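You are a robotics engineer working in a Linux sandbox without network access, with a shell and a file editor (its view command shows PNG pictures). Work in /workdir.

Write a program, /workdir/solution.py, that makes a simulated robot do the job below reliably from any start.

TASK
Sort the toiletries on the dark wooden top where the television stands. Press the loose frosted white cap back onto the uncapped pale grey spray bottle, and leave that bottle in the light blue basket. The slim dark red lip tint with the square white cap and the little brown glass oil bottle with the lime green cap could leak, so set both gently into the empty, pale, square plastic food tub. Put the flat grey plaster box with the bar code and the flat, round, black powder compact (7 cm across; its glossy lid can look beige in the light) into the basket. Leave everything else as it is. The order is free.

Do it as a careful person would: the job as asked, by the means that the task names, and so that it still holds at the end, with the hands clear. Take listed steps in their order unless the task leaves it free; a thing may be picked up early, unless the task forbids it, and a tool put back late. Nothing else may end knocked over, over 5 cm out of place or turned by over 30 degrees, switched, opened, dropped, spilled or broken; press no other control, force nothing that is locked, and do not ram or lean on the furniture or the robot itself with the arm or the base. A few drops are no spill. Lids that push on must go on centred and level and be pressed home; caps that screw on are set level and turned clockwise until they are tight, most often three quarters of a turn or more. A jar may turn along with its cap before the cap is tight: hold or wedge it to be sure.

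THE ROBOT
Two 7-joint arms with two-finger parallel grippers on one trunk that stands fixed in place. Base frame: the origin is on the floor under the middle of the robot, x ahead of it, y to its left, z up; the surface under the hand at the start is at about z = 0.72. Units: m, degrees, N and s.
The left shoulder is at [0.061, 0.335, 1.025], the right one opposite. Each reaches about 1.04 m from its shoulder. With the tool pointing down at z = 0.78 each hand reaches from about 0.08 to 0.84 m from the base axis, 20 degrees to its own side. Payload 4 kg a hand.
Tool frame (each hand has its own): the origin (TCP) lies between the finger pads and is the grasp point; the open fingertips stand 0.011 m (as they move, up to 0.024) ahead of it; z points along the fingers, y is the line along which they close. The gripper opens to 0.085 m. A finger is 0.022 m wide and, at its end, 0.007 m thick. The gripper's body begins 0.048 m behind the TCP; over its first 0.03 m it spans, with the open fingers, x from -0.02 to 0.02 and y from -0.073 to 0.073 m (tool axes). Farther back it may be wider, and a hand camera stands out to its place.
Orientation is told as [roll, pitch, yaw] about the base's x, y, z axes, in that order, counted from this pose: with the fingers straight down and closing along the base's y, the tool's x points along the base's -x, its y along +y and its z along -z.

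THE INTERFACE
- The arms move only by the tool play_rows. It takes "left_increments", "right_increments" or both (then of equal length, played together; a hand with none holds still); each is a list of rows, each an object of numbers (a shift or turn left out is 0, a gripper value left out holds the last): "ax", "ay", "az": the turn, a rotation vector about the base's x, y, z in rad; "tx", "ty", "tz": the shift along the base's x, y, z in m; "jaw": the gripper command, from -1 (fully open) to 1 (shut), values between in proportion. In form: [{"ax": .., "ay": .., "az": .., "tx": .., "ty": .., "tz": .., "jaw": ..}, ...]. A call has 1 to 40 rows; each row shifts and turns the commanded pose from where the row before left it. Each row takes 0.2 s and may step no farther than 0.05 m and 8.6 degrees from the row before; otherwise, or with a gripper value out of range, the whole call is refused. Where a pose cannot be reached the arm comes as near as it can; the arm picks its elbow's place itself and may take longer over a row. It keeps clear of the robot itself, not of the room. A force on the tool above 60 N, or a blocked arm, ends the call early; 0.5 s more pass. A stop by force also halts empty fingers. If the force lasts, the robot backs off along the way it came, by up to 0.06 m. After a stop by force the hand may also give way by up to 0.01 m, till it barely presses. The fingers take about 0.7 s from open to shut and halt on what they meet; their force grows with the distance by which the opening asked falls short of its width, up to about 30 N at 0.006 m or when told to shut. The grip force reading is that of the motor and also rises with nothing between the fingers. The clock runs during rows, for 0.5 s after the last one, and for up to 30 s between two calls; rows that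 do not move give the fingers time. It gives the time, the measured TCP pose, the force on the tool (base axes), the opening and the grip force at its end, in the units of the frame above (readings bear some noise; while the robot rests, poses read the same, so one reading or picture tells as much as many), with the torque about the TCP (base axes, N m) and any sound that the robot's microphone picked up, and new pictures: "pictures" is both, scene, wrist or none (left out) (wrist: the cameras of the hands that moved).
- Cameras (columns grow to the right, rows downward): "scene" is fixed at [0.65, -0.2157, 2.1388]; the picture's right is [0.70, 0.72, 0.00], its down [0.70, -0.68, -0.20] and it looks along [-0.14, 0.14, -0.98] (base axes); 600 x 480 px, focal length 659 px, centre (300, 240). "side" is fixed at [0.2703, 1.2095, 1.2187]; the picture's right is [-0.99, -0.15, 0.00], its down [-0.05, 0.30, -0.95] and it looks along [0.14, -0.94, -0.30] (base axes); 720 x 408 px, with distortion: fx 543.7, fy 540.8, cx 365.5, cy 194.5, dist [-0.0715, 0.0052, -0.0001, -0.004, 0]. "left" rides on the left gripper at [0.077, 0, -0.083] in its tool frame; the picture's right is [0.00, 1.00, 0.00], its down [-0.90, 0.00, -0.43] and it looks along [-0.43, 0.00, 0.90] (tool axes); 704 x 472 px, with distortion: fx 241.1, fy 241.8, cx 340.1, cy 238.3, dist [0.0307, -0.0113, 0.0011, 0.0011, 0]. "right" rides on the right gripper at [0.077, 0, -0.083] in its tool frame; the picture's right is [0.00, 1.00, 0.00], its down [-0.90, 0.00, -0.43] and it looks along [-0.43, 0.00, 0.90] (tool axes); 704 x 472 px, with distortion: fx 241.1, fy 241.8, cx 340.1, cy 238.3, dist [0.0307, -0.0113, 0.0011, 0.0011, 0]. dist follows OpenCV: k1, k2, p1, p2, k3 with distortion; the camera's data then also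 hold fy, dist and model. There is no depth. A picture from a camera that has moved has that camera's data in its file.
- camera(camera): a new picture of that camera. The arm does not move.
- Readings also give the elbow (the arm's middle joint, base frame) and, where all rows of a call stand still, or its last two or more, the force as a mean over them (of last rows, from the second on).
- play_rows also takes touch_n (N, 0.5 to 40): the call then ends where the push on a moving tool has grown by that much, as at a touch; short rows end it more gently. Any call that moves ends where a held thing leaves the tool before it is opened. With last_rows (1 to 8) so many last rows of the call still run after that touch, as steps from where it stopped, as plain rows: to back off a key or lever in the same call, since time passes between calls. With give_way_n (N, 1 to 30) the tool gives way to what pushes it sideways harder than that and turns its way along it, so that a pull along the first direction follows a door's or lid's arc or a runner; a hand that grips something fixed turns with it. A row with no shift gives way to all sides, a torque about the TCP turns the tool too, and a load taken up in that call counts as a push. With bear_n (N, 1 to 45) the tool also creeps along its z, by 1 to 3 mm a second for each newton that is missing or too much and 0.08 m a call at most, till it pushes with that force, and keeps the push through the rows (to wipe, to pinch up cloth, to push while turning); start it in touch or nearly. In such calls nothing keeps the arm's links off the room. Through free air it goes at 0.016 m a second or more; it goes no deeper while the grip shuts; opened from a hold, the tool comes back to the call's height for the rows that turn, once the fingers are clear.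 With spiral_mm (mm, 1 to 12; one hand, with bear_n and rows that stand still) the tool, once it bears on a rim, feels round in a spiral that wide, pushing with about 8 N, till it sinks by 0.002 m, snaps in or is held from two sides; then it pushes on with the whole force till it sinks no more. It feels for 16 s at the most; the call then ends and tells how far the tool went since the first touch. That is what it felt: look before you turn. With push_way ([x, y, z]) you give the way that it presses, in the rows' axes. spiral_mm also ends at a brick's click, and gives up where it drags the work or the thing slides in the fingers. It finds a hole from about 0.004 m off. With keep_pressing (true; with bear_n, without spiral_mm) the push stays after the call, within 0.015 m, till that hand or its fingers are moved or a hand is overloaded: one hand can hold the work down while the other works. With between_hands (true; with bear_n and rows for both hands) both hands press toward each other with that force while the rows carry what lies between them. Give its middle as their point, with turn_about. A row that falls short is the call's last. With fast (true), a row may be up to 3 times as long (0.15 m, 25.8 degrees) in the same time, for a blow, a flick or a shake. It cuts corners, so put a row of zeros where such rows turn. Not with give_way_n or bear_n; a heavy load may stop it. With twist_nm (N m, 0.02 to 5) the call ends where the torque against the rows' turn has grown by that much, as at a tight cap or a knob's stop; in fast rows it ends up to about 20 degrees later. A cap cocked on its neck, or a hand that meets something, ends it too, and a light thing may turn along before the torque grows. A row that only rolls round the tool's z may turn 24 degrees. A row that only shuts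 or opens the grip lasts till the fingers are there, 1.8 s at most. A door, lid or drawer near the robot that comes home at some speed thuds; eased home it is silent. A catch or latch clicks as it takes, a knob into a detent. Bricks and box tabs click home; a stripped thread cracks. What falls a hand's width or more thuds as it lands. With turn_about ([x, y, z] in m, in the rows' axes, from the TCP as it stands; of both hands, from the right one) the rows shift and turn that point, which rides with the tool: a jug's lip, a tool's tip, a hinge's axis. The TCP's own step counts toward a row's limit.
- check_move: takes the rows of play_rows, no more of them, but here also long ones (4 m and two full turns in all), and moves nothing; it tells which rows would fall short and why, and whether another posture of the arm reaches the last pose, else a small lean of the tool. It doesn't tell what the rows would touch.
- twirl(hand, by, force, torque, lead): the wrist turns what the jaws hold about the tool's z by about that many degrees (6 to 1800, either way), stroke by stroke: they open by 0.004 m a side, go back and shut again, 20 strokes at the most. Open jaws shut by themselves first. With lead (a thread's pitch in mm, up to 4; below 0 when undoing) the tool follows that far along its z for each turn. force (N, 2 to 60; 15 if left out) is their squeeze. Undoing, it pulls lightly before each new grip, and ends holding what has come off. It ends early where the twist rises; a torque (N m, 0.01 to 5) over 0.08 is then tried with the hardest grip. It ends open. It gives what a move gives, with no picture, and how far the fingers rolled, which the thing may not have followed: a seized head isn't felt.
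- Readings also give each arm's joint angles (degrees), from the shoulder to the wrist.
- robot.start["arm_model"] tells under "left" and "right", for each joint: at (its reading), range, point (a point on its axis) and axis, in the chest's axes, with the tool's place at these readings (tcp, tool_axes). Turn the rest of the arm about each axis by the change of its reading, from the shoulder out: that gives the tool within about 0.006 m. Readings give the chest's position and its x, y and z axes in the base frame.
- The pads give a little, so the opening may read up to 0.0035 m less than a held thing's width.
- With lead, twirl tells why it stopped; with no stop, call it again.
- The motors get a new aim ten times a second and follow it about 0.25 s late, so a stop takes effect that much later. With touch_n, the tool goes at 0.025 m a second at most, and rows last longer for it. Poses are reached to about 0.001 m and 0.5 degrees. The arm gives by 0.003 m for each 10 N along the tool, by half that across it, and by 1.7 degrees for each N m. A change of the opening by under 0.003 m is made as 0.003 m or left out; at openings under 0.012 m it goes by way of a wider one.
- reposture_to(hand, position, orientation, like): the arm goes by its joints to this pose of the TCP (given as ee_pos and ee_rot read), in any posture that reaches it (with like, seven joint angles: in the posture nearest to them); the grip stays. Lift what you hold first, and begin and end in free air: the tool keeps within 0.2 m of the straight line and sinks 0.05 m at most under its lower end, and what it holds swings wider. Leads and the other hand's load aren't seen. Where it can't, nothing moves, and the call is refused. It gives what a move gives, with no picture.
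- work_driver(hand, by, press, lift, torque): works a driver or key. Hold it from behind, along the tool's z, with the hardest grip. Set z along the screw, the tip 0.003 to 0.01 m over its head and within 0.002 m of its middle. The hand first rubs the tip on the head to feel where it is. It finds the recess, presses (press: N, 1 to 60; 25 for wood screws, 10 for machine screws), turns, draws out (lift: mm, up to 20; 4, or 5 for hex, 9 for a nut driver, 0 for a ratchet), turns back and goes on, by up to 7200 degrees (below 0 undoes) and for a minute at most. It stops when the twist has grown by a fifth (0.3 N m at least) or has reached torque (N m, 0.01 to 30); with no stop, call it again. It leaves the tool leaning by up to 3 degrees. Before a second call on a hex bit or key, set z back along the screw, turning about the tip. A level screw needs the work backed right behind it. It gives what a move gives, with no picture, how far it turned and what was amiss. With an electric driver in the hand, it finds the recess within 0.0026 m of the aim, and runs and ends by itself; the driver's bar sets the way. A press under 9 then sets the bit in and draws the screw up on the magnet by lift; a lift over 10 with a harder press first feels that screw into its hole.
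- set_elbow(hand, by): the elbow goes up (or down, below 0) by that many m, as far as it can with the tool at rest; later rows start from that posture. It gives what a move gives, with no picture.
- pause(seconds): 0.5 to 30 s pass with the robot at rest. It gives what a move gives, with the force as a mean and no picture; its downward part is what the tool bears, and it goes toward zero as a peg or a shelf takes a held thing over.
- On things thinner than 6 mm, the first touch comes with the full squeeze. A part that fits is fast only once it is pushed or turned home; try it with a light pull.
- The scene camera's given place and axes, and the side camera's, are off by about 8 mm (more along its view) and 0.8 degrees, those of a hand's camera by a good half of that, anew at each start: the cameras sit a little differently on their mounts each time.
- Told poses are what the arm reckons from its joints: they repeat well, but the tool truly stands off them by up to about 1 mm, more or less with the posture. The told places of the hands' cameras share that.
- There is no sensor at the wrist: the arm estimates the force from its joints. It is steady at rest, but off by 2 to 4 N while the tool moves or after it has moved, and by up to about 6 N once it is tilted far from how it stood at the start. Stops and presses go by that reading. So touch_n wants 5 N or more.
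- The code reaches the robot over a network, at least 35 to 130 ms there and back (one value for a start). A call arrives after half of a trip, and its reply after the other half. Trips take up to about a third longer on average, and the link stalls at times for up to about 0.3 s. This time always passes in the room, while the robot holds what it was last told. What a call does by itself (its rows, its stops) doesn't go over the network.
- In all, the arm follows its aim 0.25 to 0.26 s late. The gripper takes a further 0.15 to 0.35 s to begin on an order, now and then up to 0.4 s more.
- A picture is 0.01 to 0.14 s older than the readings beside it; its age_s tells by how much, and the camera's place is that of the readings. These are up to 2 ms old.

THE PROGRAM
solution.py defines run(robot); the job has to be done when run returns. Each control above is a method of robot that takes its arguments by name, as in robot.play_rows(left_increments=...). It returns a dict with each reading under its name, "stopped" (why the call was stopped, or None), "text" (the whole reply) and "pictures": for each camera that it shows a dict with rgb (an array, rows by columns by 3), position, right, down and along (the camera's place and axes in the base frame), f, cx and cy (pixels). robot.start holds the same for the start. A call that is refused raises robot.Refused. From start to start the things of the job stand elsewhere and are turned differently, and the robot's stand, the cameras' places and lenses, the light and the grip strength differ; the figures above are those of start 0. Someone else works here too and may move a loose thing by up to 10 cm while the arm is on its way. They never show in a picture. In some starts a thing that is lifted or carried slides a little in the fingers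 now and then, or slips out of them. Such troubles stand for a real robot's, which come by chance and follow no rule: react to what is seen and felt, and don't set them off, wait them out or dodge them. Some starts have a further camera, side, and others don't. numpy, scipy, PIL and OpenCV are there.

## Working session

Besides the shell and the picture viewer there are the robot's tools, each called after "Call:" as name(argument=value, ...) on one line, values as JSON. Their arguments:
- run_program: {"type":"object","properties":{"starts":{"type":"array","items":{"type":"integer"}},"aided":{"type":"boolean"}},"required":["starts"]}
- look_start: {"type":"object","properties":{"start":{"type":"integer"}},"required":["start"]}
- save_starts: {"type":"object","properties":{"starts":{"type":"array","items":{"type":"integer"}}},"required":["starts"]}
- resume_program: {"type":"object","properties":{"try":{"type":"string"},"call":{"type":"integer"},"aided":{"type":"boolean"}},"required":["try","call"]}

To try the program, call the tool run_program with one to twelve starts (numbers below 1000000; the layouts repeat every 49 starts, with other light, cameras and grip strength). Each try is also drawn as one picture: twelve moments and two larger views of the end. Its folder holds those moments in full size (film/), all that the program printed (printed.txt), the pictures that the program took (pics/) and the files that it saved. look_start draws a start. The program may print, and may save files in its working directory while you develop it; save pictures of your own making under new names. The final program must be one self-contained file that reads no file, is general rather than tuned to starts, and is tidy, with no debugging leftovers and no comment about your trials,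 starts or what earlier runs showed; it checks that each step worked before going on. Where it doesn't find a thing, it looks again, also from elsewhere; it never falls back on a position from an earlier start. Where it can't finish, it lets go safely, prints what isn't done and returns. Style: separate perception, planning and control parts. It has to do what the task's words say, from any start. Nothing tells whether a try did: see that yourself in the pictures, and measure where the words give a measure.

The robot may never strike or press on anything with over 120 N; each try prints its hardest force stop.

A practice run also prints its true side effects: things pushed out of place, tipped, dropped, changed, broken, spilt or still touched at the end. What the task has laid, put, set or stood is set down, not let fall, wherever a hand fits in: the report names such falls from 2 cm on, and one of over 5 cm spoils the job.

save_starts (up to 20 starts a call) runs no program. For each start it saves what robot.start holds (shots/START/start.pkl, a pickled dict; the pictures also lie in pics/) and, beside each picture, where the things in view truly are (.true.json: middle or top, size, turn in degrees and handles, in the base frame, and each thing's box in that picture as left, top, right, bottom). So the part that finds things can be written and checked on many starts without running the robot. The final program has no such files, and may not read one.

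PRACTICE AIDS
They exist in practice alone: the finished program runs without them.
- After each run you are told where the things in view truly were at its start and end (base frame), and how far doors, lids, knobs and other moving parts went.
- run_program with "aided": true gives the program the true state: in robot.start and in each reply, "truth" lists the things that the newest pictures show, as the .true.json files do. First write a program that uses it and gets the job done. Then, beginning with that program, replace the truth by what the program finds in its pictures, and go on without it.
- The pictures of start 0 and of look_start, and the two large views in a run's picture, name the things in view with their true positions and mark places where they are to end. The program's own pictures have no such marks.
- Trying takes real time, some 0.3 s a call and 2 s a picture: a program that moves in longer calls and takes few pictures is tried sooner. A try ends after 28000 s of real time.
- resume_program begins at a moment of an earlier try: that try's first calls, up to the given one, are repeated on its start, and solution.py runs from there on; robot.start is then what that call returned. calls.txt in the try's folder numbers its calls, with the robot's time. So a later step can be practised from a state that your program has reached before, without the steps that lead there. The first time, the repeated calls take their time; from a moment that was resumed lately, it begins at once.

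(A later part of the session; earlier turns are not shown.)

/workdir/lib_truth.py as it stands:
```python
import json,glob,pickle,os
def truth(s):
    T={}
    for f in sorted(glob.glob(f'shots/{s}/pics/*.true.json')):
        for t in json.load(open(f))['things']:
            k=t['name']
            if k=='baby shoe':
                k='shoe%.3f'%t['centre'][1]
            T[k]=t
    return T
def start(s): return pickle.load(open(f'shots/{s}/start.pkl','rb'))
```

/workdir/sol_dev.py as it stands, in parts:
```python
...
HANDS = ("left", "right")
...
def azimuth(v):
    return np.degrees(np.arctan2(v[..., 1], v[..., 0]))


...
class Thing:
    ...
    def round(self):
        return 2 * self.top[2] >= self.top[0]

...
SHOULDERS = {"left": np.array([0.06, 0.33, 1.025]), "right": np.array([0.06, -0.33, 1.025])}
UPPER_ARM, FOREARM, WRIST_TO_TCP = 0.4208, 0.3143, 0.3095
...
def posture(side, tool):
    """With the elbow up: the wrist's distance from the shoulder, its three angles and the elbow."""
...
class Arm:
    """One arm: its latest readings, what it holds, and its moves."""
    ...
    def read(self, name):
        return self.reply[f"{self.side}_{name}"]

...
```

```bash
cd /workdir && cat src/c_planning.py
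```

```text
# ======================================================================================
# Planning: reach, clearance and paths
# ======================================================================================

SHOULDERS = {"left": np.array([0.06, 0.33, 1.025]), "right": np.array([0.06, -0.33, 1.025])}
UPPER_ARM, FOREARM, WRIST_TO_TCP = 0.4208, 0.3143, 0.3095
HEADINGS = np.arange(0.0, 360.0, 10.0)
PATH_STEP, PATH_TURN = 0.01, 2.0


def tool_axes(heading, lean):
    """Fingers down with the camera toward `heading`, then the tips swung that way by `lean`."""
    heading, lean = np.broadcast_arrays(heading, np.radians(lean))
    ahead, cos, sin = way(heading), np.cos(lean)[..., None], np.sin(lean)[..., None]
    x, z = cos * ahead + sin * UP, sin * ahead - cos * UP
    return np.stack([x, np.cross(z, x), z], -1)


def posture(side, tool):
    """With the elbow up: the wrist's distance from the shoulder, its three angles and the elbow."""
    fingers = tool.R[..., 2]
    to_wrist = tool.p - WRIST_TO_TCP * fingers - SHOULDERS[side]
    reach, out = np.linalg.norm(to_wrist, axis=-1), unit(to_wrist)
    hinge = unit(np.cross(UP, out))
    cos = np.clip((UPPER_ARM ** 2 + reach ** 2 - FOREARM ** 2) / (2 * UPPER_ARM * reach), -1, 1)[..., None]
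    elbow = UPPER_ARM * (cos * out + np.sqrt(1 - cos ** 2) * np.cross(out, hinge))
    forearm = unit(to_wrist - elbow)
    wrist_hinge = unit(np.cross(forearm, fingers))
    bend = np.degrees(np.arccos(np.clip(np.sum(forearm * fingers, -1), -1, 1)))
    return (reach, signed_angle(hinge, wrist_hinge, forearm), bend,
            signed_angle(-wrist_hinge, tool.R[..., 1], fingers), elbow + SHOULDERS[side])


def strain(side, tool):
    """About 0 in an easy posture, growing toward the joints' ends, infinite beyond them."""
    reach, twist, bend, roll, _ = posture(side, tool)
    twist, roll = np.abs(twist), np.abs(roll)
    cost = (ramp(reach, 0.64, 0.72) ** 2 + 2 * ramp(reach, 0.42, 0.3) ** 2 + 2 * ramp(bend, 45, 15) ** 2
            + ramp(bend, 85, 110) ** 2 + ramp(twist, 20, 75) ** 2 + 2 * ramp(roll, 80, 160) ** 2)
    possible = (reach > 0.3) & (reach < 0.722) & (bend > 15) & (bend < 110) & (twist < 75) & (roll < 160)
    return np.where(possible, cost, np.inf)


@lru_cache(None)
def hand_balls(opening):
    """Centres and radii of balls, in the tool frame, that stand for the hand and its camera."""
    balls = []
    for half, corners in hand_links(opening):
        for a, b in zip(corners, corners[1:] + corners[:1]):
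            n = int(np.ceil(np.hypot(a[0] - b[0], a[1] - b[1]) / 0.011))
            balls += [(x, *c, 0.0) for c in np.linspace(a, b, n, endpoint=False) for x in (-half, 0, half)]
    balls += [(0.0, 0.0, z, 0.047) for z in np.arange(-0.115, -0.34, -0.035)]
    balls += [(0.082, 0.0, -0.095, 0.032), (0.05, 0.0, -0.125, 0.03), (0.065, 0.0, -0.175, 0.04)]
    return np.array(balls)[:, :3], np.array(balls)[:, 3]


def load_points(thing):
    """Points round the foot of a thing, in its own frame."""
    return np.vstack([outline(*thing.footprint, 0.008)[0], np.zeros(3)])


def outside(thing, local):
    """How far points, given in a thing's frame, lie outside its footprint."""
    length, width, corner = thing.footprint
    x, y = np.abs(local[..., 0]) - length / 2 + corner, np.abs(local[..., 1]) - width / 2 + corner
    return np.hypot(np.maximum(x, 0), np.maximum(y, 0)) + np.minimum(np.maximum(x, y), 0) - corner


def distance_to(thing, pose, points):
    """Signed distance to a thing and the space under it; of a container, only the wall counts."""
    local = (points - pose.p) @ pose.R
    across, above = outside(thing, local), local[..., 2] - thing.height
    if thing.rim:
        across = np.maximum(across, WALL_SLOPE * np.minimum(above, 0) - thing.rim - across)
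    return np.hypot(np.maximum(across, 0), np.maximum(above, 0)) + np.minimum(np.maximum(across, above), 0)


class Room:
    """What is known of the room: the top's edge, the things of the job and the relief of the rest.

    Until there is a relief, only the space high above the front of the top counts as free.
    """

    def __init__(self, edge):
        self.edge = edge
        self.things = {}
        self.grid = self.relief = self.distances = None

    def depth(self, points):
        return (points - self.edge.p) @ self.edge.R[:, 0]

    def along(self, points):
        return (points - self.edge.p) @ self.edge.R[:, 1]

    def strip(self, middle, span, depth, cell):
        """A grid from just before the edge to this depth, and `span` to both sides of `middle`."""
        corner = Pose(np.array([-0.045, middle - span, 0.0]), np.eye(3))
        return Grid(self.edge @ corner, (round((depth + 0.045) / cell), round(2 * span / cell)), cell)

    def set_relief(self, grid, relief, wall):
        """Keep the relief without the things of the job, which may move, and with the wall."""
        places = grid.places(TOP)
        relief = np.where(self.depth(places) > -0.02, relief, TOP)
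        taken_out = np.zeros(grid.shape, bool)
        for thing, pose in self.things.items():
            across = outside(thing, (places - pose.p) @ pose.R)
            own = (across < 0.008) & (relief < pose.p[2] + thing.height + 0.015)
            taken_out |= own & (across > -thing.rim - 0.009) if thing.rim else own
        relief[taken_out] = TOP
        relief = np.where(ndimage.maximum_filter(taken_out, 7), ndimage.grey_opening(relief, 3), relief)
        relief[np.arange(grid.shape[0])[:, None] >= wall] = np.inf
        levels = np.arange(TOP, TOP + 0.25, grid.cell)
        solid = (relief[..., None] > levels - grid.cell / 2) & (relief[..., None] > TOP + 0.0075)
        distances = ndimage.distance_transform_edt(~solid) - ndimage.distance_transform_edt(solid)
        self.grid, self.relief = grid, relief
        self.distances = (grid.cell * (distances - 0.5 * np.sign(distances))).astype(np.float32)

    def foot_height(self, point):
        """The height of the floor that a thing at this point stands on."""
        return TOP + FLOOR * any(self.contains(container, point) for container in (BASKET, TUB))

    def contains(self, container, point):
        return container in self.things and outside(container, self.things[container].inverse().apply(point[None]))[0] < 0

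    def surface(self, points):
        """The height of whatever lies under these points, the containers aside."""
        heights = ndimage.map_coordinates(self.relief, np.moveaxis(self.grid.index(points), -1, 0),
                                          order=0, mode="nearest")
        for thing, pose in self.things.items():
            if not thing.rim:
                top = pose.p + thing.height * pose.R[:, 2]
                covered = outside(thing, (points - top) * [1, 1, 0] @ about_z(pose.yaw)) < 0.004
                heights = np.where(covered, np.maximum(heights, top[2]), heights)
        return heights

    def gaps(self, points, ignore=()):
        """The distance of each point from everything but the bare top."""
        if self.distances is None:
            return np.minimum(0.2 - self.depth(points), points[..., 2] - TOP - 0.14)
        cells = [*np.moveaxis(self.grid.index(points), -1, 0), (points[..., 2] - TOP) / self.grid.cell]
        gaps = ndimage.map_coordinates(self.distances, cells, order=1, mode="nearest")
        flat = points.reshape(-1, 3)
        low, high = flat.min(0), flat.max(0)
        for thing, pose in self.things.items():
            near = np.linalg.norm(np.clip(pose.p, low, high) - pose.p) < thing.height + thing.footprint[0] / 2 + 0.04
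            if near and thing not in ignore:
                gaps = np.minimum(gaps, distance_to(thing, pose, points))
        return gaps

    def hand_gaps(self, tools, opening, ignore=()):
        """The least distance of the fingers, and of the rest of the hand, from the room."""
        centres, radii = hand_balls(round(opening, 3))
        points = tools.apply(centres)
        gaps = self.gaps(points, ignore) - radii
        gaps[points[..., 2] - radii < TOP + 0.001] = -1.0
        fingers = centres[:, 2] > -0.035
        return gaps[..., fingers].min(-1), gaps[..., ~fingers].min(-1)

    def crowding(self, tools, opening, ignore=()):
        """0 where the hand has plenty of room, growing as it gets tight, infinite where it would touch."""
        fingers, body = self.hand_gaps(tools, opening, ignore)
        cost = 3 * ramp(fingers, 0.014, 0.0) ** 2 + 4 * ramp(body, 0.025, 0.0) ** 2
        return np.where((fingers > 0.0005) & (body > 0.003), cost, np.inf)


def cheapest(costs, extra, limit=np.inf):
    """The index and total of the least cost + extra(indices), asking `extra` as seldom as can be."""
    order, best = np.argsort(costs), None
    for i in range(0, len(order), 48):
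        batch = order[i:i + 48][costs[order[i:i + 48]] < limit]
        if not len(batch):
            break
        totals = costs[batch] + extra(batch)
        if totals.min() < limit:
            best, limit = batch[totals.argmin()], totals.min()
    return best, limit


def straight(side, start, end, roll=None):
    """Poses in small steps from start to end, turning the way that keeps the wrist in its range."""
    swing_axis = np.cross(start.R[:, 2], end.R[:, 2])
    swing = unit(swing_axis) * np.arctan2(np.linalg.norm(swing_axis), start.R[:, 2] @ end.R[:, 2])
    turn = signed_angle(Rotation.from_rotvec(swing).apply(start.R[:, 1]), end.R[:, 1], end.R[:, 2])
    if roll is None:
        roll = posture(side, start)[3]
    if abs(turn) > 5:
        turn += 360 * np.round((posture(side, end)[3] - roll - turn) / 360)
    n = int(max(1, np.ceil(np.linalg.norm(end.p - start.p) / PATH_STEP),
                np.ceil(np.hypot(turn, np.degrees(np.linalg.norm(swing))) / PATH_TURN)))
    part = np.arange(1, n + 1)[:, None] / n
    turns = Rotation.from_rotvec(part * swing) * Rotation.from_rotvec(part * start.R[:, 2] * np.radians(turn))
    return Pose(start.p + part * (end.p - start.p), turns.as_matrix() @ start.R)


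def taut(heights):
    """The lowest curve over these heights that has no dips."""
    hull = [0]
    for i in range(1, len(heights)):
        while len(hull) > 1 and ((heights[hull[-1]] - heights[hull[-2]]) * (i - hull[-2])
                                 <= (heights[i] - heights[hull[-2]]) * (hull[-1] - hull[-2])):
            hull.pop()
        hull.append(i)
    return np.interp(np.arange(len(heights)), hull, heights[hull])


def plan_path(room, side, start, end, opening, roll=None, hold=None, margin=0.02):
    """Legs from start to end: straight up, across as low as is safe, and straight down."""
    line = straight(side, start, end, roll)
    line = Pose(np.vstack([start.p, line.p]), np.concatenate([start.R[None], line.R]))
    ignore = (hold.thing,) if hold else ()

    def clearance(tools):
        gap = np.minimum(*room.hand_gaps(tools, opening, ignore))
        if hold:
            foot = (tools @ hold.pose).apply(load_points(hold.thing))
            gap = np.minimum(gap, np.minimum(room.gaps(foot, ignore), foot[..., 2] - TOP).min(-1))
        return gap

    if clearance(line[-1:])[0] < 0:
        raise OutOfReach(f"no room for the {side} hand")
    arch = np.sin(np.linspace(0, np.pi, len(line.p)))[:, None] ** 0.7 if len(line.p) > 2 else 0.0
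    for bulge in (0.0, 0.03, 0.06, 0.1, 0.15):
        base = line.shifted(-bulge * np.nan_to_num(arch) * room.edge.R[:, 0])
        low, high = np.zeros(len(base.p)), np.maximum(TOP + 0.33 - base.p[:, 2], 0)
        most = clearance(base.shifted(high[:, None] * UP))
        if most.min() < min(0.015, most[0], max(most[-1], 0.004)) - 0.001:
            continue
        wanted = np.minimum(margin, most - 0.001)
        high[clearance(base) >= wanted] = 0.0
        for _ in range(6):
            half = (low + high) / 2
            clear = clearance(base.shifted(half[:, None] * UP)) >= wanted
            low, high = np.where(clear, low, half), np.where(clear, half, high)
        across = base.shifted((taut(ndimage.maximum_filter1d(high, 3) + base.p[:, 2]) - base.p[:, 2])[:, None] * UP)
        reach = posture(side, across)[0]
        if reach.min() > 0.26 and reach.max() < 0.732:
            return straight(side, start, across[0]), refined(across), straight(side, across[-1], end)
    raise OutOfReach(f"no free way for the {side} hand")


def refined(path):
    """The same path from its second pose on, with poses put in where its steps are long."""
    parts = [(path.p[i - 1] + (path.p[i] - path.p[i - 1]) * k / n, path.R[i])
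             for i in range(1, len(path.p))
             for n in [max(1, int(np.ceil(np.linalg.norm(path.p[i] - path.p[i - 1]) / 0.012)))]
             for k in range(1, n + 1)]
    return Pose(*map(np.array, zip(*parts)))


def plan_view(room, side, camera_place, target, heading, limit=3.0):
    """The tool pose that shows the target best from about this place; None if there is none."""
    headings, leans, pulls = (a.ravel() for a in np.meshgrid(HEADINGS, np.arange(5.0, 56, 8), [0, 0.04, 0.08, 0.12]))
    axes = tool_axes(headings, leans)
    places = camera_place + pulls[:, None] * unit((SHOULDERS[side] - camera_place) * [1, 1, 0])
    tools = Pose(places - axes @ CAMERA_MOUNT.p, axes)
    seen = (tools @ CAMERA_MOUNT).inverse().apply(target[None])[:, 0]
    across, down = seen[:, 0] / seen[:, 2], seen[:, 1] / seen[:, 2]
    costs = (strain(side, tools) + 15 * pulls + 2 * across ** 2 + 4 * (down + 0.15) ** 2
             + 0.8 * (1 - way(headings) @ way(heading)))
    costs[(np.abs(across) > 0.8) | (down > 0.25) | (down < -0.7)] = np.inf
    best, _ = cheapest(costs, lambda i: np.where(np.minimum(*room.hand_gaps(tools[i], FULL_OPENING)) > 0.02,
                                                 0.0, np.inf), limit)
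    return None if best is None else tools[best]


def plan_stations(room, sides, middle, span):
    """For each arm, the places along the edge that it is to look from, the middle ones first."""
    alongs = middle + np.arange(-span, span + 0.01, 0.06)
    places = room.edge.apply(np.column_stack([np.full(len(alongs), 0.08), alongs, np.zeros(len(alongs))]))
    distances = {side: np.linalg.norm(places - SHOULDERS[side], axis=1) for side in sides}
    nearest, stations = np.min(list(distances.values()), 0), {}
    for side in sides:
        count = np.count_nonzero(distances[side] == nearest)
        if count >= 3:
            own = np.sort(alongs[np.argsort(distances[side] - nearest, kind="stable")[:max(count, 6)]])
            stations[side] = own if abs(own[0] - middle) <= abs(own[-1] - middle) else own[::-1]
    return stations


def plan_survey_view(room, side, along, number):
    """One of a row of viewing poses that zigzags along the edge."""
    depth = (0.04, 0.13)[number % 2]
    place, target = room.edge.apply(np.array([[depth, along, TOP + 0.31], [0.11 + depth / 2, along, TOP]]))
    return plan_view(room, side, place, target, room.edge.yaw + (-35, 0, 35)[number % 3])


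def skeleton(side, tools):
    """Points along the arm, from the shoulder to the TCP and the camera."""
    joints = [np.broadcast_to(SHOULDERS[side], tools.p.shape), posture(side, tools)[4],
              tools.p - WRIST_TO_TCP * tools.R[..., 2], tools.p, (tools @ CAMERA_MOUNT).p]
    return np.concatenate([np.linspace(a, b, 6, axis=-2) for a, b in zip(joints, joints[1:])], -2)


def plan_parking(room, side, now, others):
    """Resting poses high over or before the top's edge, best first: away from the other arm while
    its tool goes from one of the poses `others` to the next."""
    bearings, radii = (a.ravel() for a in np.meshgrid(np.arange(-110.0, 111, 10), [0.24, 0.3, 0.36, 0.42]))
    tools = Pose(SHOULDERS[side] + radii[:, None] * way(bearings), tool_axes(bearings, 0.0))
    other = other_side(side)
    swept = [skeleton(other, straight(other, a, b)[::-4]).reshape(-1, 3) for a, b in zip(others, others[1:] + others[-1:])]
    gap = cKDTree(np.vstack(swept)).query(skeleton(side, tools))[0].min(-1)
    depth, moved = room.depth(tools.p), np.linalg.norm(tools.p - now.p, axis=1)
    from_shoulder = np.linalg.norm((np.linspace(now.p, tools.p, 12) - SHOULDERS[side])[..., :2], axis=-1).min(0)
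    costs = 15 * ramp(gap, 0.28, 0.0) + 2 * ramp(depth, 0.0, 0.1) + 3 * np.abs(radii - 0.36) + moved + (moved > 0.03)
    off_trunk = (tools.p[:, 0] > 0.13) | (np.abs(tools.p[:, 1]) > 0.5)
    free = off_trunk & (from_shoulder > 0.2) & (depth < 0.09) & (np.minimum(*room.hand_gaps(tools, FULL_OPENING)) > 0.03)
    return [tools[i] for i in np.argsort(costs) if free[i]]


# ======================================================================================
# Planning: where to take hold, and where to put things
# ======================================================================================

@dataclass(frozen=True)
class Hold:
    """How a thing sits in the fingers."""
    thing: Thing
    width: float
    pose: Pose          # the thing's frame in the tool's

    @property
    def wide(self):
        return min(self.width + 2 * self.thing.play, FULL_OPENING)

    @property
    def tight(self):
        return self.width - self.thing.squeeze

    @property
    def loose(self):
        return self.width + 0.009

    def tool_at(self, thing_pose):
        return thing_pose @ self.pose.inverse()

    def found_at(self, tool, thing_pose):
        """This hold as it comes out when the fingers close on the thing, which centres and squares it."""
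        seen = tool.inverse() @ thing_pose
        return replace(self, pose=Pose(seen.p * [1, 0, 1], self.pose.R))


@dataclass(frozen=True)
class Spots:
    """Places for the foot of a thing, each with its cost."""
    places: np.ndarray
    costs: np.ndarray


def holds_for(thing):
    """The ways to hold a standing thing from above, each with its cost."""
    sides = [(0.0, thing.footprint[1])]
    if thing.symmetry == 180:
        sides.append((90.0, thing.footprint[0]))
    leans = (0.0, 8.0, 16.0, 24.0, 31.0, 38.0, 45.0, -10.0, -20.0)
    offsets = (0.0,) if thing.round else (0.0, 0.004, -0.004)
    for (heading, width), lean, offset, (rank, height) in product(sides, leans, offsets, enumerate(thing.grips)):
        axes = tool_axes(heading, lean)
        pad_end = np.array([offset - 0.004 * np.clip(lean / 20, -1, 1), 0.0, fingertip(width)])
        cost = 0.35 * rank + (lean / 30) ** 2 + 0.2 * (lean < 0) + 60 * abs(offset)
        yield Hold(thing, width, Pose(height * UP - axes @ pad_end, axes).inverse()), cost


def turned(places, yaws):
    """Upright poses for every pair of place and yaw."""
    axes = np.array([about_z(yaw) for yaw in yaws])
    return Pose(np.repeat(places, len(yaws), 0), np.tile(axes, (len(places), 1, 1)))


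def working_strain(side, tools):
    """The strain at these poses and above them, and the cost of getting in the other arm's way."""
    from_other = np.linalg.norm((tools.p - SHOULDERS[other_side(side)])[..., :2], axis=-1)
    return np.maximum(strain(side, tools), strain(side, tools.shifted(0.07 * UP))) + 4 * ramp(from_other, 0.48, 0.3)


def plan_place(room, side, hold, spots, limit=np.inf):
    """The best pose to leave the held thing in, and its cost; no pose if there is none under the limit."""
    poses = turned(spots.places, HEADINGS)
    tools, ignore = hold.tool_at(poses), (hold.thing, BOTTLE) if hold.thing is CAP else (hold.thing,)

    def tightness(i):
        foot = poses[i].shifted(0.008 * UP).apply(load_points(hold.thing))
        fits = (room.gaps(foot, ignore).min(-1) > 0.002) | (hold.thing is CAP)
        return np.where(fits, room.crowding(tools[i], hold.loose, ignore), np.inf)

    best, cost = cheapest(np.repeat(spots.costs, len(HEADINGS)) + working_strain(side, tools), tightness, limit)
    return (None if best is None else poses[best]), cost


def plan_grasp(room, thing, spots, sides):
    """The arm, the hold and the turned pose of the thing that suit both taking and placing it."""
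    pose = room.things[thing]
    poses = turned(pose.p[None], HEADINGS if thing.round else pose.yaw + np.arange(0, 360, thing.symmetry))
    options = []
    for side, (hold, cost) in product(sides, holds_for(thing)):
        tools = hold.tool_at(poses)
        best, cost = cheapest(cost + working_strain(side, tools), lambda i: room.crowding(tools[i], hold.wide, (thing,)))
        if best is not None:
            options.append((cost, side, hold, poses[best]))
    choice, least = None, np.inf
    for cost, side, hold, pose in sorted(options, key=lambda option: option[0]):
        place, place_cost = plan_place(room, side, hold, spots, least - cost)
        if place is not None:
            choice, least = (side, hold, pose, place), cost + place_cost
    if choice is None:
        raise Trouble(f"no way to take and place the {thing.name}")
    return choice


def tub_spots(room, thing):
    """The four quarters of the tub's floor, those far from what stands there first."""
    places = room.things[TUB].apply(0.019 * way(np.arange(45.0, 360, 90)) + FLOOR * UP)
    others = [room.things[t].p for t in (OIL, TINT) if t is not thing and t in room.things]
    return Spots(places, sum((10 * ramp(np.linalg.norm(places - p, axis=1), 0.034, 0.02) for p in others), np.zeros(4)))


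def basket_spots(room, thing):
    """Low places in the basket where a flat thing is borne by what lies there, with no hole to slide into."""
    basket, radius = room.things[BASKET], max(thing.top[:2]) / 2
    x, y = np.meshgrid(np.arange(-0.084, 0.085, 0.004), np.arange(-0.052, 0.053, 0.004))
    local = np.column_stack([x.ravel(), y.ravel(), np.zeros(x.size)])
    local = local[outside(BASKET, local) < -thing.top[1] / 2 - BASKET.rim - 0.008]
    disc = np.vstack([r * way(np.arange(0.0, 360, 0.2 / r)) for r in np.arange(radius + 0.016, 0.002, -0.004)])
    places, heights = basket.apply(local), room.surface(basket.apply(local[:, None] + disc))
    under = np.linalg.norm(disc, axis=1) < radius + 0.001
    places[:, 2] = np.maximum(np.percentile(heights[:, under], 99, axis=1), TOP + FLOOR)
    off_wall = outside(BASKET, local[:, None] + disc) < -BASKET.rim - 0.012
    holes = np.mean(off_wall * ramp(places[:, 2:] - heights, 0.04, 0.07), axis=1)
    sticks_out = ramp(places[:, 2] - TOP - BASKET.height, -0.004, 0.004)
    costs = 150 * (places[:, 2] - TOP) + 30 * holes + 20 * sticks_out
    order = np.argsort(costs)[:120]
    return Spots(places[order], costs[order] - costs.min())


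def plan_press(room, sides, top):
    """The arm and pose in which shut fingertips rest on this point from above."""
    headings, leans = (a.ravel() for a in np.meshgrid(HEADINGS, [0.0, 6.0, 12.0]))
    axes = tool_axes(headings, leans)
    tools = Pose(top - fingertip(0.0) * axes[..., 2], axes)
    options = [(cheapest(working_strain(side, tools) + leans / 3,
                         lambda i: room.crowding(tools[i], 0.0, (CAP, BOTTLE))), side) for side in sides]
    (best, _), side = min(options, key=lambda option: option[0][1])
    if best is None:
        raise Trouble("no way to press the cap")
    return side, tools[best]
```

```bash
cd /workdir && cat src/d_control.py src/e_job.py
```

```text
# ======================================================================================
# Control
# ======================================================================================

def jaw_command(opening):
    return float(np.clip(1 - 2 * opening / FULL_OPENING, -1, 1))


def rows_along(start, path, stride):
    """Rows for play_rows that lead from `start` through every stride-th pose of the path."""
    count = len(path.p)
    rows, last = [], start
    for i in np.round(np.linspace(0, count, int(np.ceil(count / stride)) + 1)[1:]).astype(int) - 1:
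        turn = Rotation.from_matrix(path.R[i] @ last.R.T).as_rotvec()
        rows.append(dict(zip(("tx", "ty", "tz", "ax", "ay", "az"), map(float, (*(path.p[i] - last.p), *turn)))))
        last = path[i]
    return rows


class Arm:
    """One arm: its latest readings, what it holds, and its moves."""

    def __init__(self, robot, side):
        self.robot, self.side = robot, side
        self.reply = robot.start
        self.mount_error = None
        self.hold = None
        self.snapped = False

    def read(self, name):
        return self.reply[f"{self.side}_{name}"]

    @property
    def pose(self):
        turn = Rotation.from_euler("xyz", self.read("ee_rot"), degrees=True).as_matrix()
        return Pose(np.array(self.read("ee_pos"), float), turn @ FINGERS_DOWN)

    @property
    def opening(self):
        return self.read("opening")

    @property
    def roll(self):
        return self.read("joint angles")[6] * (1 if self.side == "left" else -1)

    def picture(self):
        view = View(self.side, self.robot.camera(camera=self.side)["pictures"][self.side], self.pose, self.opening)
        view.remount(self.mount_error)
        return view

    def play(self, rows, **options):
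        """Play rows; gives why they were stopped, if so. Raises Trouble if the load is lost."""
        self.reply = self.robot.play_rows(**{f"{self.side}_increments": rows}, **options)
        self.snapped |= any("heard" in line and "snap" in line for line in self.reply["text"].splitlines())
        if self.hold and not self.feels(self.hold):
            thing, self.hold = self.hold.thing, None
            raise Trouble(f"the {thing.name} slipped out of the fingers")
        return self.reply["stopped"]

    def feels(self, hold):
        return self.read("finger_force") > 4 and -0.006 < self.opening - hold.width < 0.005

    def check_reach(self, rows):
        if "fall short" in self.robot.check_move(**{f"{self.side}_increments": rows})["text"]:
            raise OutOfReach(f"the {self.side} arm cannot follow the path")

    def follow(self, path, stride=4):
        """Move through free air along the path."""
        rows = rows_along(self.pose, path, stride)
        for i in range(0, len(rows), 40):
            self.check_reach(rows[i:i + 40])
            if self.play(rows[i:i + 40]):
                raise Trouble(f"the {self.side} arm was stopped: {self.reply['stopped']}")

    def go(self, end, stride=2):
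        self.follow(straight(self.side, self.pose, end, self.roll), stride)

    def settle(self, target, tolerance=0.0005):
        """Go to a pose close by, correcting until the readings agree with it."""
        for _ in range(5):
            if np.linalg.norm(target.p - self.pose.p) < tolerance:
                return
            self.play(rows_along(self.pose, straight(self.side, self.pose, target, self.roll), 1))

    def lower_to(self, z, step=0.002):
        """Go straight down to this height; tells whether something was touched on the way."""
        while self.pose.p[2] > z + 0.0015:
            drop = min(self.pose.p[2] - z, 40 * step)
            count = int(np.ceil(drop / step - 1e-6))
            rows, before = [{"tz": -drop / count}] * count, self.pose.p[2]
            self.check_reach(rows)
            if self.play(rows, touch_n=5):
                return True
            if drop < 40 * step or before - self.pose.p[2] < drop / 2:
                break
        return False

    def raise_elbow(self):
        """Bring the elbow back up if it has sagged."""
        sag = posture(self.side, self.pose)[4][2] - self.read("elbow")[2]
        if sag > 0.035:
            self.reply = self.robot.set_elbow(hand=self.side, by=float(sag))

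    def open_to(self, opening):
        self.hold = None
        if abs(opening - self.opening) > 0.002:
            self.play([{"jaw": jaw_command(opening)}])

    def grip(self, hold):
        self.play([{"jaw": jaw_command(hold.tight)}])
        if not self.feels(hold):
            self.open_to(hold.wide)
            raise Trouble(f"the fingers did not close on the {hold.thing.name}")
        self.hold = hold

    def press_until_snap(self, most):
        """Push straight down, a little harder each time, till something snaps or at `most` newtons."""
        start, resting = self.pose.p, self.read("ft_force")[2]
        for _ in range(24):
            if self.snapped or self.read("ft_force")[2] - resting > most:
                break
            drift = 0.7 * (start - self.pose.p)
            if self.play([{"tx": float(drift[0]), "ty": float(drift[1]), "tz": -0.002}]):
                break
        return self.snapped


# ======================================================================================
# The job
# ======================================================================================

ATTEMPTS = 4
SURE = 0.5              # the least score at which a sighting counts
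STILL = 0.006           # a thing that is seen farther than this from its place has been moved


class Workplace:
    """The arms and what they know of the room: looking round and getting about."""

    def __init__(self, robot):
        self.arms = {side: Arm(robot, side) for side in HANDS}
        pictures = robot.start["pictures"]
        views = [View(side, pictures[side], arm.pose, arm.opening) for side, arm in self.arms.items()]
        views.append(View("scene", pictures["scene"]))
        self.room = Room(find_front_edge(views))
        self.middle = find_blue_patch(views, self.room.edge)

    @property
    def sides(self):
        """The arms whose cameras are known well enough to work by."""
        return [side for side, arm in self.arms.items() if arm.mount_error is not None]

    def travel(self, arm, end):
        rise, across, sink = plan_path(self.room, arm.side, arm.pose, end, arm.opening, arm.roll, arm.hold)
        if np.linalg.norm(rise.p[-1] - arm.pose.p) > 0.003:
            arm.follow(rise, 2)
        arm.follow(across)
        if np.linalg.norm(end.p - across.p[-1]) > 0.003:
            arm.follow(sink, 2)
        arm.raise_elbow()

    def make_way(self, arm, tools):
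        """Park the other arm clear of this one's way through these tool poses."""
        other = self.arms[other_side(arm.side)]
        for parking in plan_parking(self.room, other.side, other.pose, [arm.pose, *tools])[:6]:
            with suppress(OutOfReach):
                if np.linalg.norm(parking.p - other.pose.p) > 0.03:
                    self.travel(other, parking)
                return

    def draw_back(self):
        """Bring both hands level to the front of the top, where it is safe to turn them."""
        for arm in self.arms.values():
            depth = self.room.depth(arm.pose.p)
            if depth > 0.04:
                arm.go(arm.pose.shifted((0.03 - depth) * self.room.edge.R[:, 0]), 4)

    def take_pictures(self, span):
        """Pictures of the top from a row of places along its edge."""
        room, views = self.room, []
        for side, stations in plan_stations(room, HANDS, self.middle, span).items():
            arm, own = self.arms[side], []
            tools = [plan_survey_view(room, side, along, number) for number, along in enumerate(stations)]
            tools = [tool for tool in tools if tool is not None]
            self.make_way(arm, tools)
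            arm.open_to(FULL_OPENING)
            for tool in tools:
                with suppress(OutOfReach):
                    self.travel(arm, tool)
                    own.append(arm.picture())
            if arm.mount_error is None:
                arm.mount_error = find_mount_error(own)
            if arm.mount_error is not None:
                for view in own:
                    view.remount(arm.mount_error)
                views += own
        if not views:
            raise Trouble("the top could not be seen")
        return views

    def survey(self, wanted, span=0.48):
        """Look the whole top over, find the wanted things on it and measure the relief of the rest."""
        room, views = self.room, self.take_pictures(span)
        room.edge = find_front_edge(views)
        coarse, fine = (room.strip(self.middle, span + 0.22, 0.38, cell) for cell in (0.003, 0.0015))
        wall = find_wall(views, coarse)
        if wall is None:
            raise Trouble("the television could not be seen")
        reachable = np.arange(fine.shape[0])[:, None] < 2 * np.resize(wall.repeat(2), fine.shape[1]) - 8
        for thing in wanted:
            self.search(thing, views, fine, reachable)
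        room.set_relief(coarse, find_relief(views, coarse), wall)
        if BASKET in room.things:
            self.middle = room.along(room.things[BASKET].p)

    def search(self, thing, views, grid, within=True):
        """Note where these pictures show a standing thing, or that they don't; tells which."""
        self.room.things.pop(thing, None)
        found = sightings(thing, views, grid, TOP + FLOOR / 2, within)
        if found and found[0].score > SURE:
            pose = found[0].pose
            foot = TOP if thing.rim else self.room.foot_height(pose.p)
            self.room.things[thing] = fit_outline(thing, Pose(at_height(pose.p, foot), pose.R), views)[0]
        return thing in self.room.things

    def confirm(self, thing, view):
        """Whether the view shows the thing about where it was; if so, its pose is put right."""
        last = self.room.things[thing]
        seen = examine(thing, last, [view], reach=0.004)
        if seen.support < SURE or level_distance(seen.pose.p, last.p) > STILL:
            return False
        self.room.things[thing] = seen.pose
        return True

    def look(self, arm):
        """A picture of the room, with the held thing masked."""
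        view = arm.picture()
        if arm.hold:
            thing = arm.hold.thing
            foot = load_points(thing)
            view.hide((arm.pose @ arm.hold.pose).apply(np.vstack([foot, foot + thing.height * UP])), 4)
        return view

    def look_around(self, arm, thing):
        """Find a thing again that is no longer where it was, from a few places above."""
        last, views = self.room.things[thing], []
        lowest = (arm.pose @ arm.hold.pose).p[2] if arm.hold else arm.pose.p[2] - 0.025
        high = arm.pose.shifted(max(TOP + 0.17 - lowest, 0.0) * UP)
        for shift in ((0.0, 0.0, 0.0), (-0.05, 0.05, 0.0), (-0.05, -0.05, 0.0)):
            with suppress(OutOfReach):
                self.travel(arm, high.shifted(self.room.edge.R @ shift))
                views.append(self.look(arm))
        grid = Grid.around(last.p, 0.14 + thing.top[0] / 2, 0.0015)
        if not self.search(thing, views, grid, np.linalg.norm((grid.places(0.0) - last.p)[..., :2], axis=-1) < 0.13):
            self.room.things[thing] = last
            raise Trouble(f"the {thing.name} is no longer where it was")


class Job:
    """The steps of the job, each with its check."""

    def __init__(self, robot):
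        self.place = Workplace(robot)
        self.room, self.arms = self.place.room, self.place.arms
        self.done = set()

    def spots_for(self, thing):
        if thing is CAP:
            return Spots(self.room.things[BOTTLE].p[None] + CAP_SEAT * UP, np.zeros(1))
        if GOALS[thing] is TUB:
            return tub_spots(self.room, thing)
        return basket_spots(self.room, thing)

    def reach_for(self, arm, hold, pose):
        """Bring the open fingers down round a thing, looking on the way; False if it has been moved."""
        thing, room = hold.thing, self.room
        tool = hold.tool_at(pose)
        over = pose.p[2] + thing.height - tool.p[2] + fingertip(hold.wide) + 0.012
        self.place.travel(arm, tool.shifted((over + 0.04) * UP))
        arm.open_to(hold.wide)
        for above in (over, 0.0, None):
            before = room.things[thing]
            if not self.place.confirm(thing, arm.picture()):
                return False
            tool = room.things[thing] @ before.inverse() @ tool
            if above is None:
                return True
            arm.settle(Pose(at_height(tool.p, arm.pose.p[2]), tool.R), 0.0008)
            if arm.lower_to(tool.p[2] + above, 0.004) and arm.pose.p[2] > tool.p[2] + 0.003:
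                return False

    def take(self, thing):
        """Pick the thing up; gives the arm that holds it."""
        for _ in range(ATTEMPTS):
            side, hold, pose, goal = plan_grasp(self.room, thing, self.spots_for(thing), self.place.sides)
            arm = self.arms[side]
            self.place.make_way(arm, [hold.tool_at(pose), hold.tool_at(goal)])
            self.room.things[thing] = pose
            if self.reach_for(arm, hold, pose):
                arm.grip(hold.found_at(arm.pose, self.room.things[thing]))
                self.place.confirm(thing, arm.picture())
                return arm
            self.place.look_around(arm, thing)
        raise Trouble(f"the fingers did not get round the {thing.name}")

    def carry(self, arm):
        """Bring the held thing over its goal; gives the tool's pose with the thing set down."""
        thing, room = arm.hold.thing, self.room
        goal = GOALS[thing]
        for _ in range(ATTEMPTS):
            pose, _ = plan_place(room, arm.side, arm.hold, self.spots_for(thing))
            if pose is None:
                raise Trouble(f"no room for the {thing.name}")
            before = room.things[goal]
            tool = arm.hold.tool_at(pose)
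            above = max(before.p[2] + goal.height + 0.025 - pose.p[2], 0.025)
            aside = -0.065 * unit(tool.R[:, 0] * [1, 1, 0]) if thing is CAP else 0.0
            self.place.travel(arm, tool.shifted(above * UP + aside))
            if self.place.confirm(goal, self.place.look(arm)):
                return room.things[goal] @ before.inverse() @ tool
            self.place.look_around(arm, goal)
        raise Trouble(f"the {goal.name} keeps moving")

    def release(self, arm):
        """Let go of what is held, and rise clear of it."""
        hold, tool = arm.hold, arm.pose
        pose = self.room.things[hold.thing] = tool @ hold.pose
        arm.open_to(hold.loose)
        arm.go(tool.shifted((pose.p[2] + hold.thing.height + 0.055 - tool.p[2]) * UP))

    def put(self, thing):
        """Move a thing into its container."""
        arm = self.take(thing)
        tool = self.carry(arm)
        arm.settle(Pose(at_height(tool.p, arm.pose.p[2]), tool.R), 0.001)
        touched = arm.lower_to(tool.p[2] + 0.012, 0.004) or arm.lower_to(tool.p[2] - 0.035)
        self.release(arm)
        self.place.look(arm)

    def seat_cap(self, arm, tool):
        """Lower the held cap over the bottle's neck, feeling round for it where it catches."""
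        self.place.travel(arm, tool.shifted(0.04 * UP))
        arm.settle(tool.shifted(0.04 * UP))
        arm.lower_to(tool.p[2] + 0.014, 0.004)
        for shift in SEARCH_PATTERN:
            arm.settle(Pose(at_height(tool.p + shift, max(arm.pose.p[2] + 0.003, tool.p[2] + 0.013)), tool.R), 0.0004)
            arm.lower_to(tool.p[2] - 0.004)
            if arm.pose.p[2] < tool.p[2] + 0.0045:
                return
        raise Trouble("the cap does not go over the bottle's neck")

    def press_cap(self):
        top = self.room.things[BOTTLE].p + (CAP_SEAT + CAP.height) * UP
        side, tool = plan_press(self.room, self.place.sides, top)
        arm = self.arms[side]
        self.place.make_way(arm, [tool])
        self.place.travel(arm, tool.shifted(0.03 * UP))
        arm.open_to(0.0)
        arm.snapped = False
        arm.settle(tool.shifted(0.015 * UP))
        arm.lower_to(tool.p[2] - 0.006)
        home = arm.press_until_snap(48)
        arm.go(arm.pose.shifted(0.05 * UP))
        if not home:
            raise Trouble("the cap did not snap on")

    def cap_bottle(self):
        arm = self.take(CAP)
        self.seat_cap(arm, self.carry(arm))
        self.release(arm)
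        self.press_cap()

    def run(self):
        self.place.draw_back()
        self.place.survey(THINGS)
        for thing in GOALS:
            with suppress(Trouble):
                self.cap_bottle() if thing is CAP else self.put(thing)
                self.done.add(thing)
            for arm in self.arms.values():
                if arm.hold:
                    return
                arm.picture()
        for arm in self.arms.values():
            self.place.make_way(arm, [])


GOALS = {CAP: BOTTLE, OIL: TUB, TINT: TUB, COMPACT: BASKET, PLASTERS: BASKET}
SEARCH_PATTERN = np.vstack([np.zeros(3), 0.0014 * way(np.arange(0.0, 360, 60)), 0.0028 * way(np.arange(0.0, 360, 30))])


def run(robot):
    Job(robot).run()
```

```bash
cd /workdir && cat dev/debug.py dev/util.py dev/exp_probe.py dev/pic.py; ls runs | tail -30; ls shots | wc -l
```

```text
# ---- development only: logging against the truth ----
import traceback as _tb, pickle as _pk, time as _time
_NAMES={'basket':'plastic basket','tub':'food box','spray bottle':'face mist bottle button','cap':'face mist bottle cap','lip tint':'lip tint cap','oil bottle':'hair oil bottle','plaster box':'plaster box','powder compact':'powder compact'}
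_truth={}; _clock=[0.0]; _npic=[0]; _log=[]; _meta=[]; _job=[]
def _p(*a):
    _log.append(' '.join(map(str,('%5.1f'%_clock[0],)+a)))
def _mm(v): return np.round(np.asarray(v)*1000,1).tolist()
class _Robot:
    def __init__(s,r):
        s._r=r; s.Refused=r.Refused; s.start=r.start; s.n=0
        for t in r.start.get('truth',[]): _truth[t['name']]=t
    def __getattr__(s,k):
        f=getattr(s._r,k)
        def call(**a):
            r=f(**a); s.n+=1; _npic[0]+=k=='camera'
            if k=='camera': _meta.append(dict(call=s.n,side=a['camera'],truth=r.get('truth'),**{n:_job[0].arms[a['camera']].read(n) for n in ('opening','joint angles','elbow','ee_pos','ee_rot')}))
            _clock[0]=r.get('time_s',_clock[0])
            for t in r.get('truth',[]) or []:
                o=_truth.get(t['name'])
                if t['name']!='baby shoe': _truth[t['name']]=t
            x=[l for l in r['text'].split('\n') if l and 'as much as was asked' not in l and not l.startswith(('stops so far','left_','right_','chest','time','left joints','right joints'))]
            if k=='check_move':
                if 'fall short' in r['text']: _p('   CHECK',r['text'][:260])
            elif x and k!='camera': _p('   X#%d'%s.n,k,' | '.join(x)[:110])
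            return r
        return call
def _err(thing,pose):
    t=_truth.get(_NAMES[thing.name])
    if not t: return 'no truth'
    h={'lip tint':0.08,'spray bottle':0.125,'powder compact':0.0055}.get(thing.name,thing.height/2)
    return 'err %s tilt %s'%(_mm(pose.p+h*pose.R[:,2]-t['centre']),t.get('tilt'))
def _wrap(cls,name,after):
    f=getattr(cls,name)
    def g(s,*a,**k):
        r=f(s,*a,**k); after(s,r,*a,**k); return r
    setattr(cls,name,g)
_examine=examine; _last=[None]
def examine(*a,**k):
    _last[0]=_examine(*a,**k); return _last[0]
def _desc(arm):
    t=arm.pose; return '%s %s h%d l%d q%s F%s o%.4f/%.0f'%(arm.side[0],np.round(t.p,4).tolist(),t.yaw,round(np.degrees(np.arcsin(t.R[2,0]))),np.round(arm.read('joint angles')[4:]).astype(int).tolist(),arm.read('ft_force'),arm.opening,arm.read('finger_force'))
_wrap(Workplace,'search',lambda s,r,thing,*a,**k:_p('search',thing.name,r and _err(thing,s.room.things[thing])))
_wrap(Workplace,'confirm',lambda s,r,thing,*a,**k:_p('confirm#%d'%_npic[0],thing.name,r,'%.2f %.2f'%(_last[0].support,_last[0].likeness),_err(thing,_last[0].pose)))
_wrap(Workplace,'look',lambda s,r,arm:arm.hold and _p('  in hand#%d'%_npic[0],_err(arm.hold.thing,arm.pose@arm.hold.pose)))
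_wrap(Arm,'lower_to',lambda s,r,z,*a:_p('  lower %.4f'%z,r,_desc(s)))
_wrap(Arm,'grip',lambda s,r,h:_p('  grip',_desc(s)))
_wrap(Arm,'press_until_snap',lambda s,r,m:_p('  press',r,_desc(s)))
_wrap(Workplace,'__init__',lambda s,r,*a:_job.append(s))
def _tr(name):
    t=_truth.get(_NAMES[name]); return t and (t['centre'],t.get('yaw'),t.get('tilt'))
_wrap(Job,'put',lambda s,r,thing:_p('PUT',thing.name,_tr(thing.name),'released',np.round(s.room.things[thing].p,3),'in basket',_mm((s.room.things[BASKET].inverse()@s.room.things[thing]).p[:2])))
_wrap(Workplace,'confirm',lambda s,r,thing,view:s.arms[view.camera].hold and s.arms[view.camera].hold.thing is thing and _p('  tool frame',_mm((s.arms[view.camera].pose.inverse()@_last[0].pose).p),_mm(s.arms[view.camera].hold.pose.p)))
_init=Trouble.__init__
def _trouble(s,*a): _p('!!',type(s).__name__,*a); Exception.__init__(s,*a)
Trouble.__init__=_trouble
_run=run
def run(robot):
    try: _run(_Robot(robot))
    except Exception: _p(_tb.format_exc()); print(_tb.format_exc()[-400:])
    _pk.dump(dict(meta=_meta,errors={h:(a.mount_error.p,a.mount_error.R) for h,a in _job[0].arms.items() if a.mount_error}),open('meta.pkl','wb'))
    open('log.txt','w').write('\n'.join(_log)+'\n')
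    print('t=%.0f'%_clock[0],[l for l in _log if '!!' in l][:6])
import sys; sys.path.insert(0,'/workdir')
from sol_dev import *
from lib_truth import *
from dev.mont import mont
def tool_of(m): return Pose(np.array(m['ee_pos']),Rotation.from_euler('xyz',m['ee_rot'],degrees=True).as_matrix()@FINGERS_DOWN)
def cam_of(d):
    return Pose(np.array(d['position']),Rotation.from_matrix(np.column_stack([d[k] for k in ("right","down","along")])).as_matrix())
def world(T):
    b=T['plastic basket']; R=about_z(b['yaw']+103.); return Pose(np.array([*b['centre'][:2],0])-R@[0.46,-0.117,0],R)
import glob,pickle,os,time,json
from dev.cam import load
NAMES={BASKET.name:'plastic basket',TUB.name:'food box',BOTTLE.name:'face mist bottle',CAP.name:'face mist bottle cap',TINT.name:'lip tint',OIL.name:'hair oil bottle',PLASTERS.name:'plaster box',COMPACT.name:'powder compact'}
ALL=[BASKET,TUB,BOTTLE,CAP,TINT,OIL,PLASTERS,COMPACT]
from dev.pic import files
def run_views(d,idx,opening=0.085):
    M=pickle.load(open(d+'/meta.pkl','rb')); F=files(d); V=[]
    for i in idx:
        m=M['meta'][i-1]; v=View(m['side'],load(F[i]),tool_of(m),m.get('opening') or opening)
        e=M['errors'].get(m['side']); v.remount(Pose(*e) if e else None); V.append(v)
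    return V
FIXED={CAP:(0.52,-0.29,-90),TINT:(0.433,-0.029,-65),OIL:(0.56,0.12,-90),PLASTERS:(0.422,-0.412,-40),BOTTLE:(0.48,-0.199,30)}
def true_poses(d):
    s=int(d.split('start')[1])%49; T=truth(s); W=world(T); P={}
    for t in ALL:
        k=NAMES[t.name]; z=TOP+0.003*(t in(BOTTLE,TINT))
        P[t]=Pose(np.array([*T[k]['centre'][:2],z]),about_z(float(T[k]['yaw']))) if k in T else W@Pose(np.array([*FIXED[t][:2],z]),about_z(float(FIXED[t][2]))) if t in FIXED else None
    return P,W

def meta(d): return pickle.load(open(d+'/meta.pkl','rb'))['meta']
def survey_views(d):
    M=meta(d); n=0
    while n<len(M) and abs((tool_of(M[n])@CAMERA_MOUNT).p[2]-1.03)<0.004 and M[n]['opening']>0.084: n+=1
    V=run_views(d,range(1,n+1)); c=d+'/calib2.pkl'
    if not os.path.exists(c):
        for v in V: v.remount(None)
        E={h:find_mount_error([v for v in V if v.camera==h]) for h in HANDS}
        pickle.dump({h:(e.p,e.R) for h,e in E.items() if e},open(c,'wb'))
    E=pickle.load(open(c,'rb')); V=[v for v in V if v.camera in E]
    for v in V: v.remount(Pose(*E[v.camera]))
    return V
def room_of(d):
    V=survey_views(d); P,W=true_poses(d); e=find_front_edge(V); m=find_blue_patch(V,e); room=Room(e)
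    room.things={t:P[t] for t in ALL if P[t]}
    g=room.strip(m,0.7,0.38,0.003); c=d+'/relief2.npy'
    if not os.path.exists(c): np.save(c,find_relief(V,g))
    wall=find_wall(V,g); room.set_relief(g,np.load(c),wall)
    return room,V,W,wall

def replay(d,own=True):
    V=survey_views(d)
    if own: V=run_views(d,range(1,len(V)+1))
    w=Workplace.__new__(Workplace); w.room=Room(find_front_edge(V)); w.middle=find_blue_patch(V,w.room.edge)
    w.take_pictures=lambda span:V; w.survey(THINGS); return w,V


def run(robot):
    arm = Arm(robot, "left")
    start = arm.pose
    foot = start.apply(np.array([[-0.0083, 0, 0.0394]]))[0]
    hold = start.inverse() @ Pose(foot, np.eye(3))
    centre = np.array([0.6235, -0.0562, 0.8753]) + foot - start.p
    def attempt(e, sign):
        c = centre + e[0] * way(start.yaw) + e[1] * way(start.yaw + 90)
        u = sign * way(start.yaw)
        def tool(along, up, tilt):
            return Pose(c + along * u + up * UP, Rotation.from_rotvec(np.radians(tilt) * np.cross(UP, u)).as_matrix()) @ hold.inverse()
        arm.go(arm.pose.shifted((0.882 - arm.pose.p[2]) * UP))
        arm.settle(tool(0.003, 0.007, 12), 0.0006)
        keys = [tool(0.003, 0.007, 12), tool(0.003, 0.0017, 12), tool(-0.002, 0.0017, 12), tool(-0.002, -0.003, 0), tool(0.0, -0.004, 0)]
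        rows = []
        for a, b in zip(keys, keys[1:]):
            for k in range(4):
                part = [Pose(a.p + t * (b.p - a.p), Rotation.from_rotvec(t * Rotation.from_matrix(b.R @ a.R.T).as_rotvec()).as_matrix() @ a.R) for t in (k / 4, (k + 1) / 4)]
                rows += rows_along(part[0], Pose.stack(part[1:]), 1)
            rows.append({"tz": 0.0})
        stop = arm.play(rows, touch_n=5)
        z1 = (arm.pose @ hold).p[2] - c[2]
        arm.lower_to(0.861)
        return '%s %+d %s z %.1f %.1f' % (np.round(1000 * np.array(e), 1).tolist(), sign, (stop or '')[:18], 1000 * z1, 1000 * ((arm.pose @ hold).p[2] - c[2]))
    for i, e in enumerate([(0, 0), (1.5, 0), (-1.5, 0), (0, 1.5), (0, -1.5), (1.2, 1.2), (-1.2, -1.2), (-1.2, 1.2), (1.2, -1.2), (0, 2.2), (0, -2.2), (2.2, 0), (-2.2, 0), (0, 0)]):
        print(attempt(np.array(e) / 1000, 1 if i % 2 else -1), robot.camera(camera="left") and '')
import sys,glob
from dev.mont import mont
def files(d): return [None]+sorted(f for f in glob.glob(d+'/pics/*.png') if '/000_' not in f and f.endswith(('left.png','right.png','scene.png')))
if __name__=='__main__':
    F=files(sys.argv[1]); mont([F[int(n)] for n in sys.argv[2:]],'pics/m.png',2 if len(sys.argv)<9 else 3,s=1.0 if len(sys.argv)<9 else 0.7)
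011_start11
011_start20
012_start0
013_start1
013_start12
013_start14
013_start35
013_start4
013_start41
014_start0
015_start1
015_start12
015_start14
015_start35
015_start4
015_start41
016_start1
016_start14
016_start4
016_start41
017_start11
017_start20
017_start21
017_start22
017_start32
017_start36
017_start42
017_start46
018_start20
019_start20
49
```

```bash
cd /workdir && cat lib_truth.py && cat > /tmp/t1.py <<'E'
from dev.util import *
class R: pass
for s in range(49):
    st=start(s); r=R(); r.start=st
    out=[]
    for side in HANDS:
        a=Arm(r,side); t=a.pose; q=np.array(a.read('joint angles')); po=posture(side,t)
        w=t.p-WRIST_TO_TCP*t.R[:,2]-SHOULDERS[side]
        out.append('%s p%s q%s b%d el%+.2f m(%d,%d)'%(side[0],np.round(t.p,2).tolist(),np.round(q).astype(int).tolist(),azimuth(w),a.read('elbow')[2]-po[4][2],po[1],po[3]))
    print(s,*out)
E
PYTHONPATH=. python /tmp/t1.py | sed 's/, /,/g'
```

```text
import json,glob,pickle,os
def truth(s):
    T={}
    for f in sorted(glob.glob(f'shots/{s}/pics/*.true.json')):
        for t in json.load(open(f))['things']:
            k=t['name']
            if k=='baby shoe':
                k='shoe%.3f'%t['centre'][1]
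            T[k]=t
    return T
def start(s): return pickle.load(open(f'shots/{s}/start.pkl','rb'))Traceback (most recent call last):
  File "/tmp/t1.py", line 1, in <module>
    from dev.util import *
  File "/workdir/dev/util.py", line 2, in <module>
    from sol_dev import *
  File "/workdir/sol_dev.py", line 17, in <module>
    import cv2
ModuleNotFoundError: No module named 'cv2'
```

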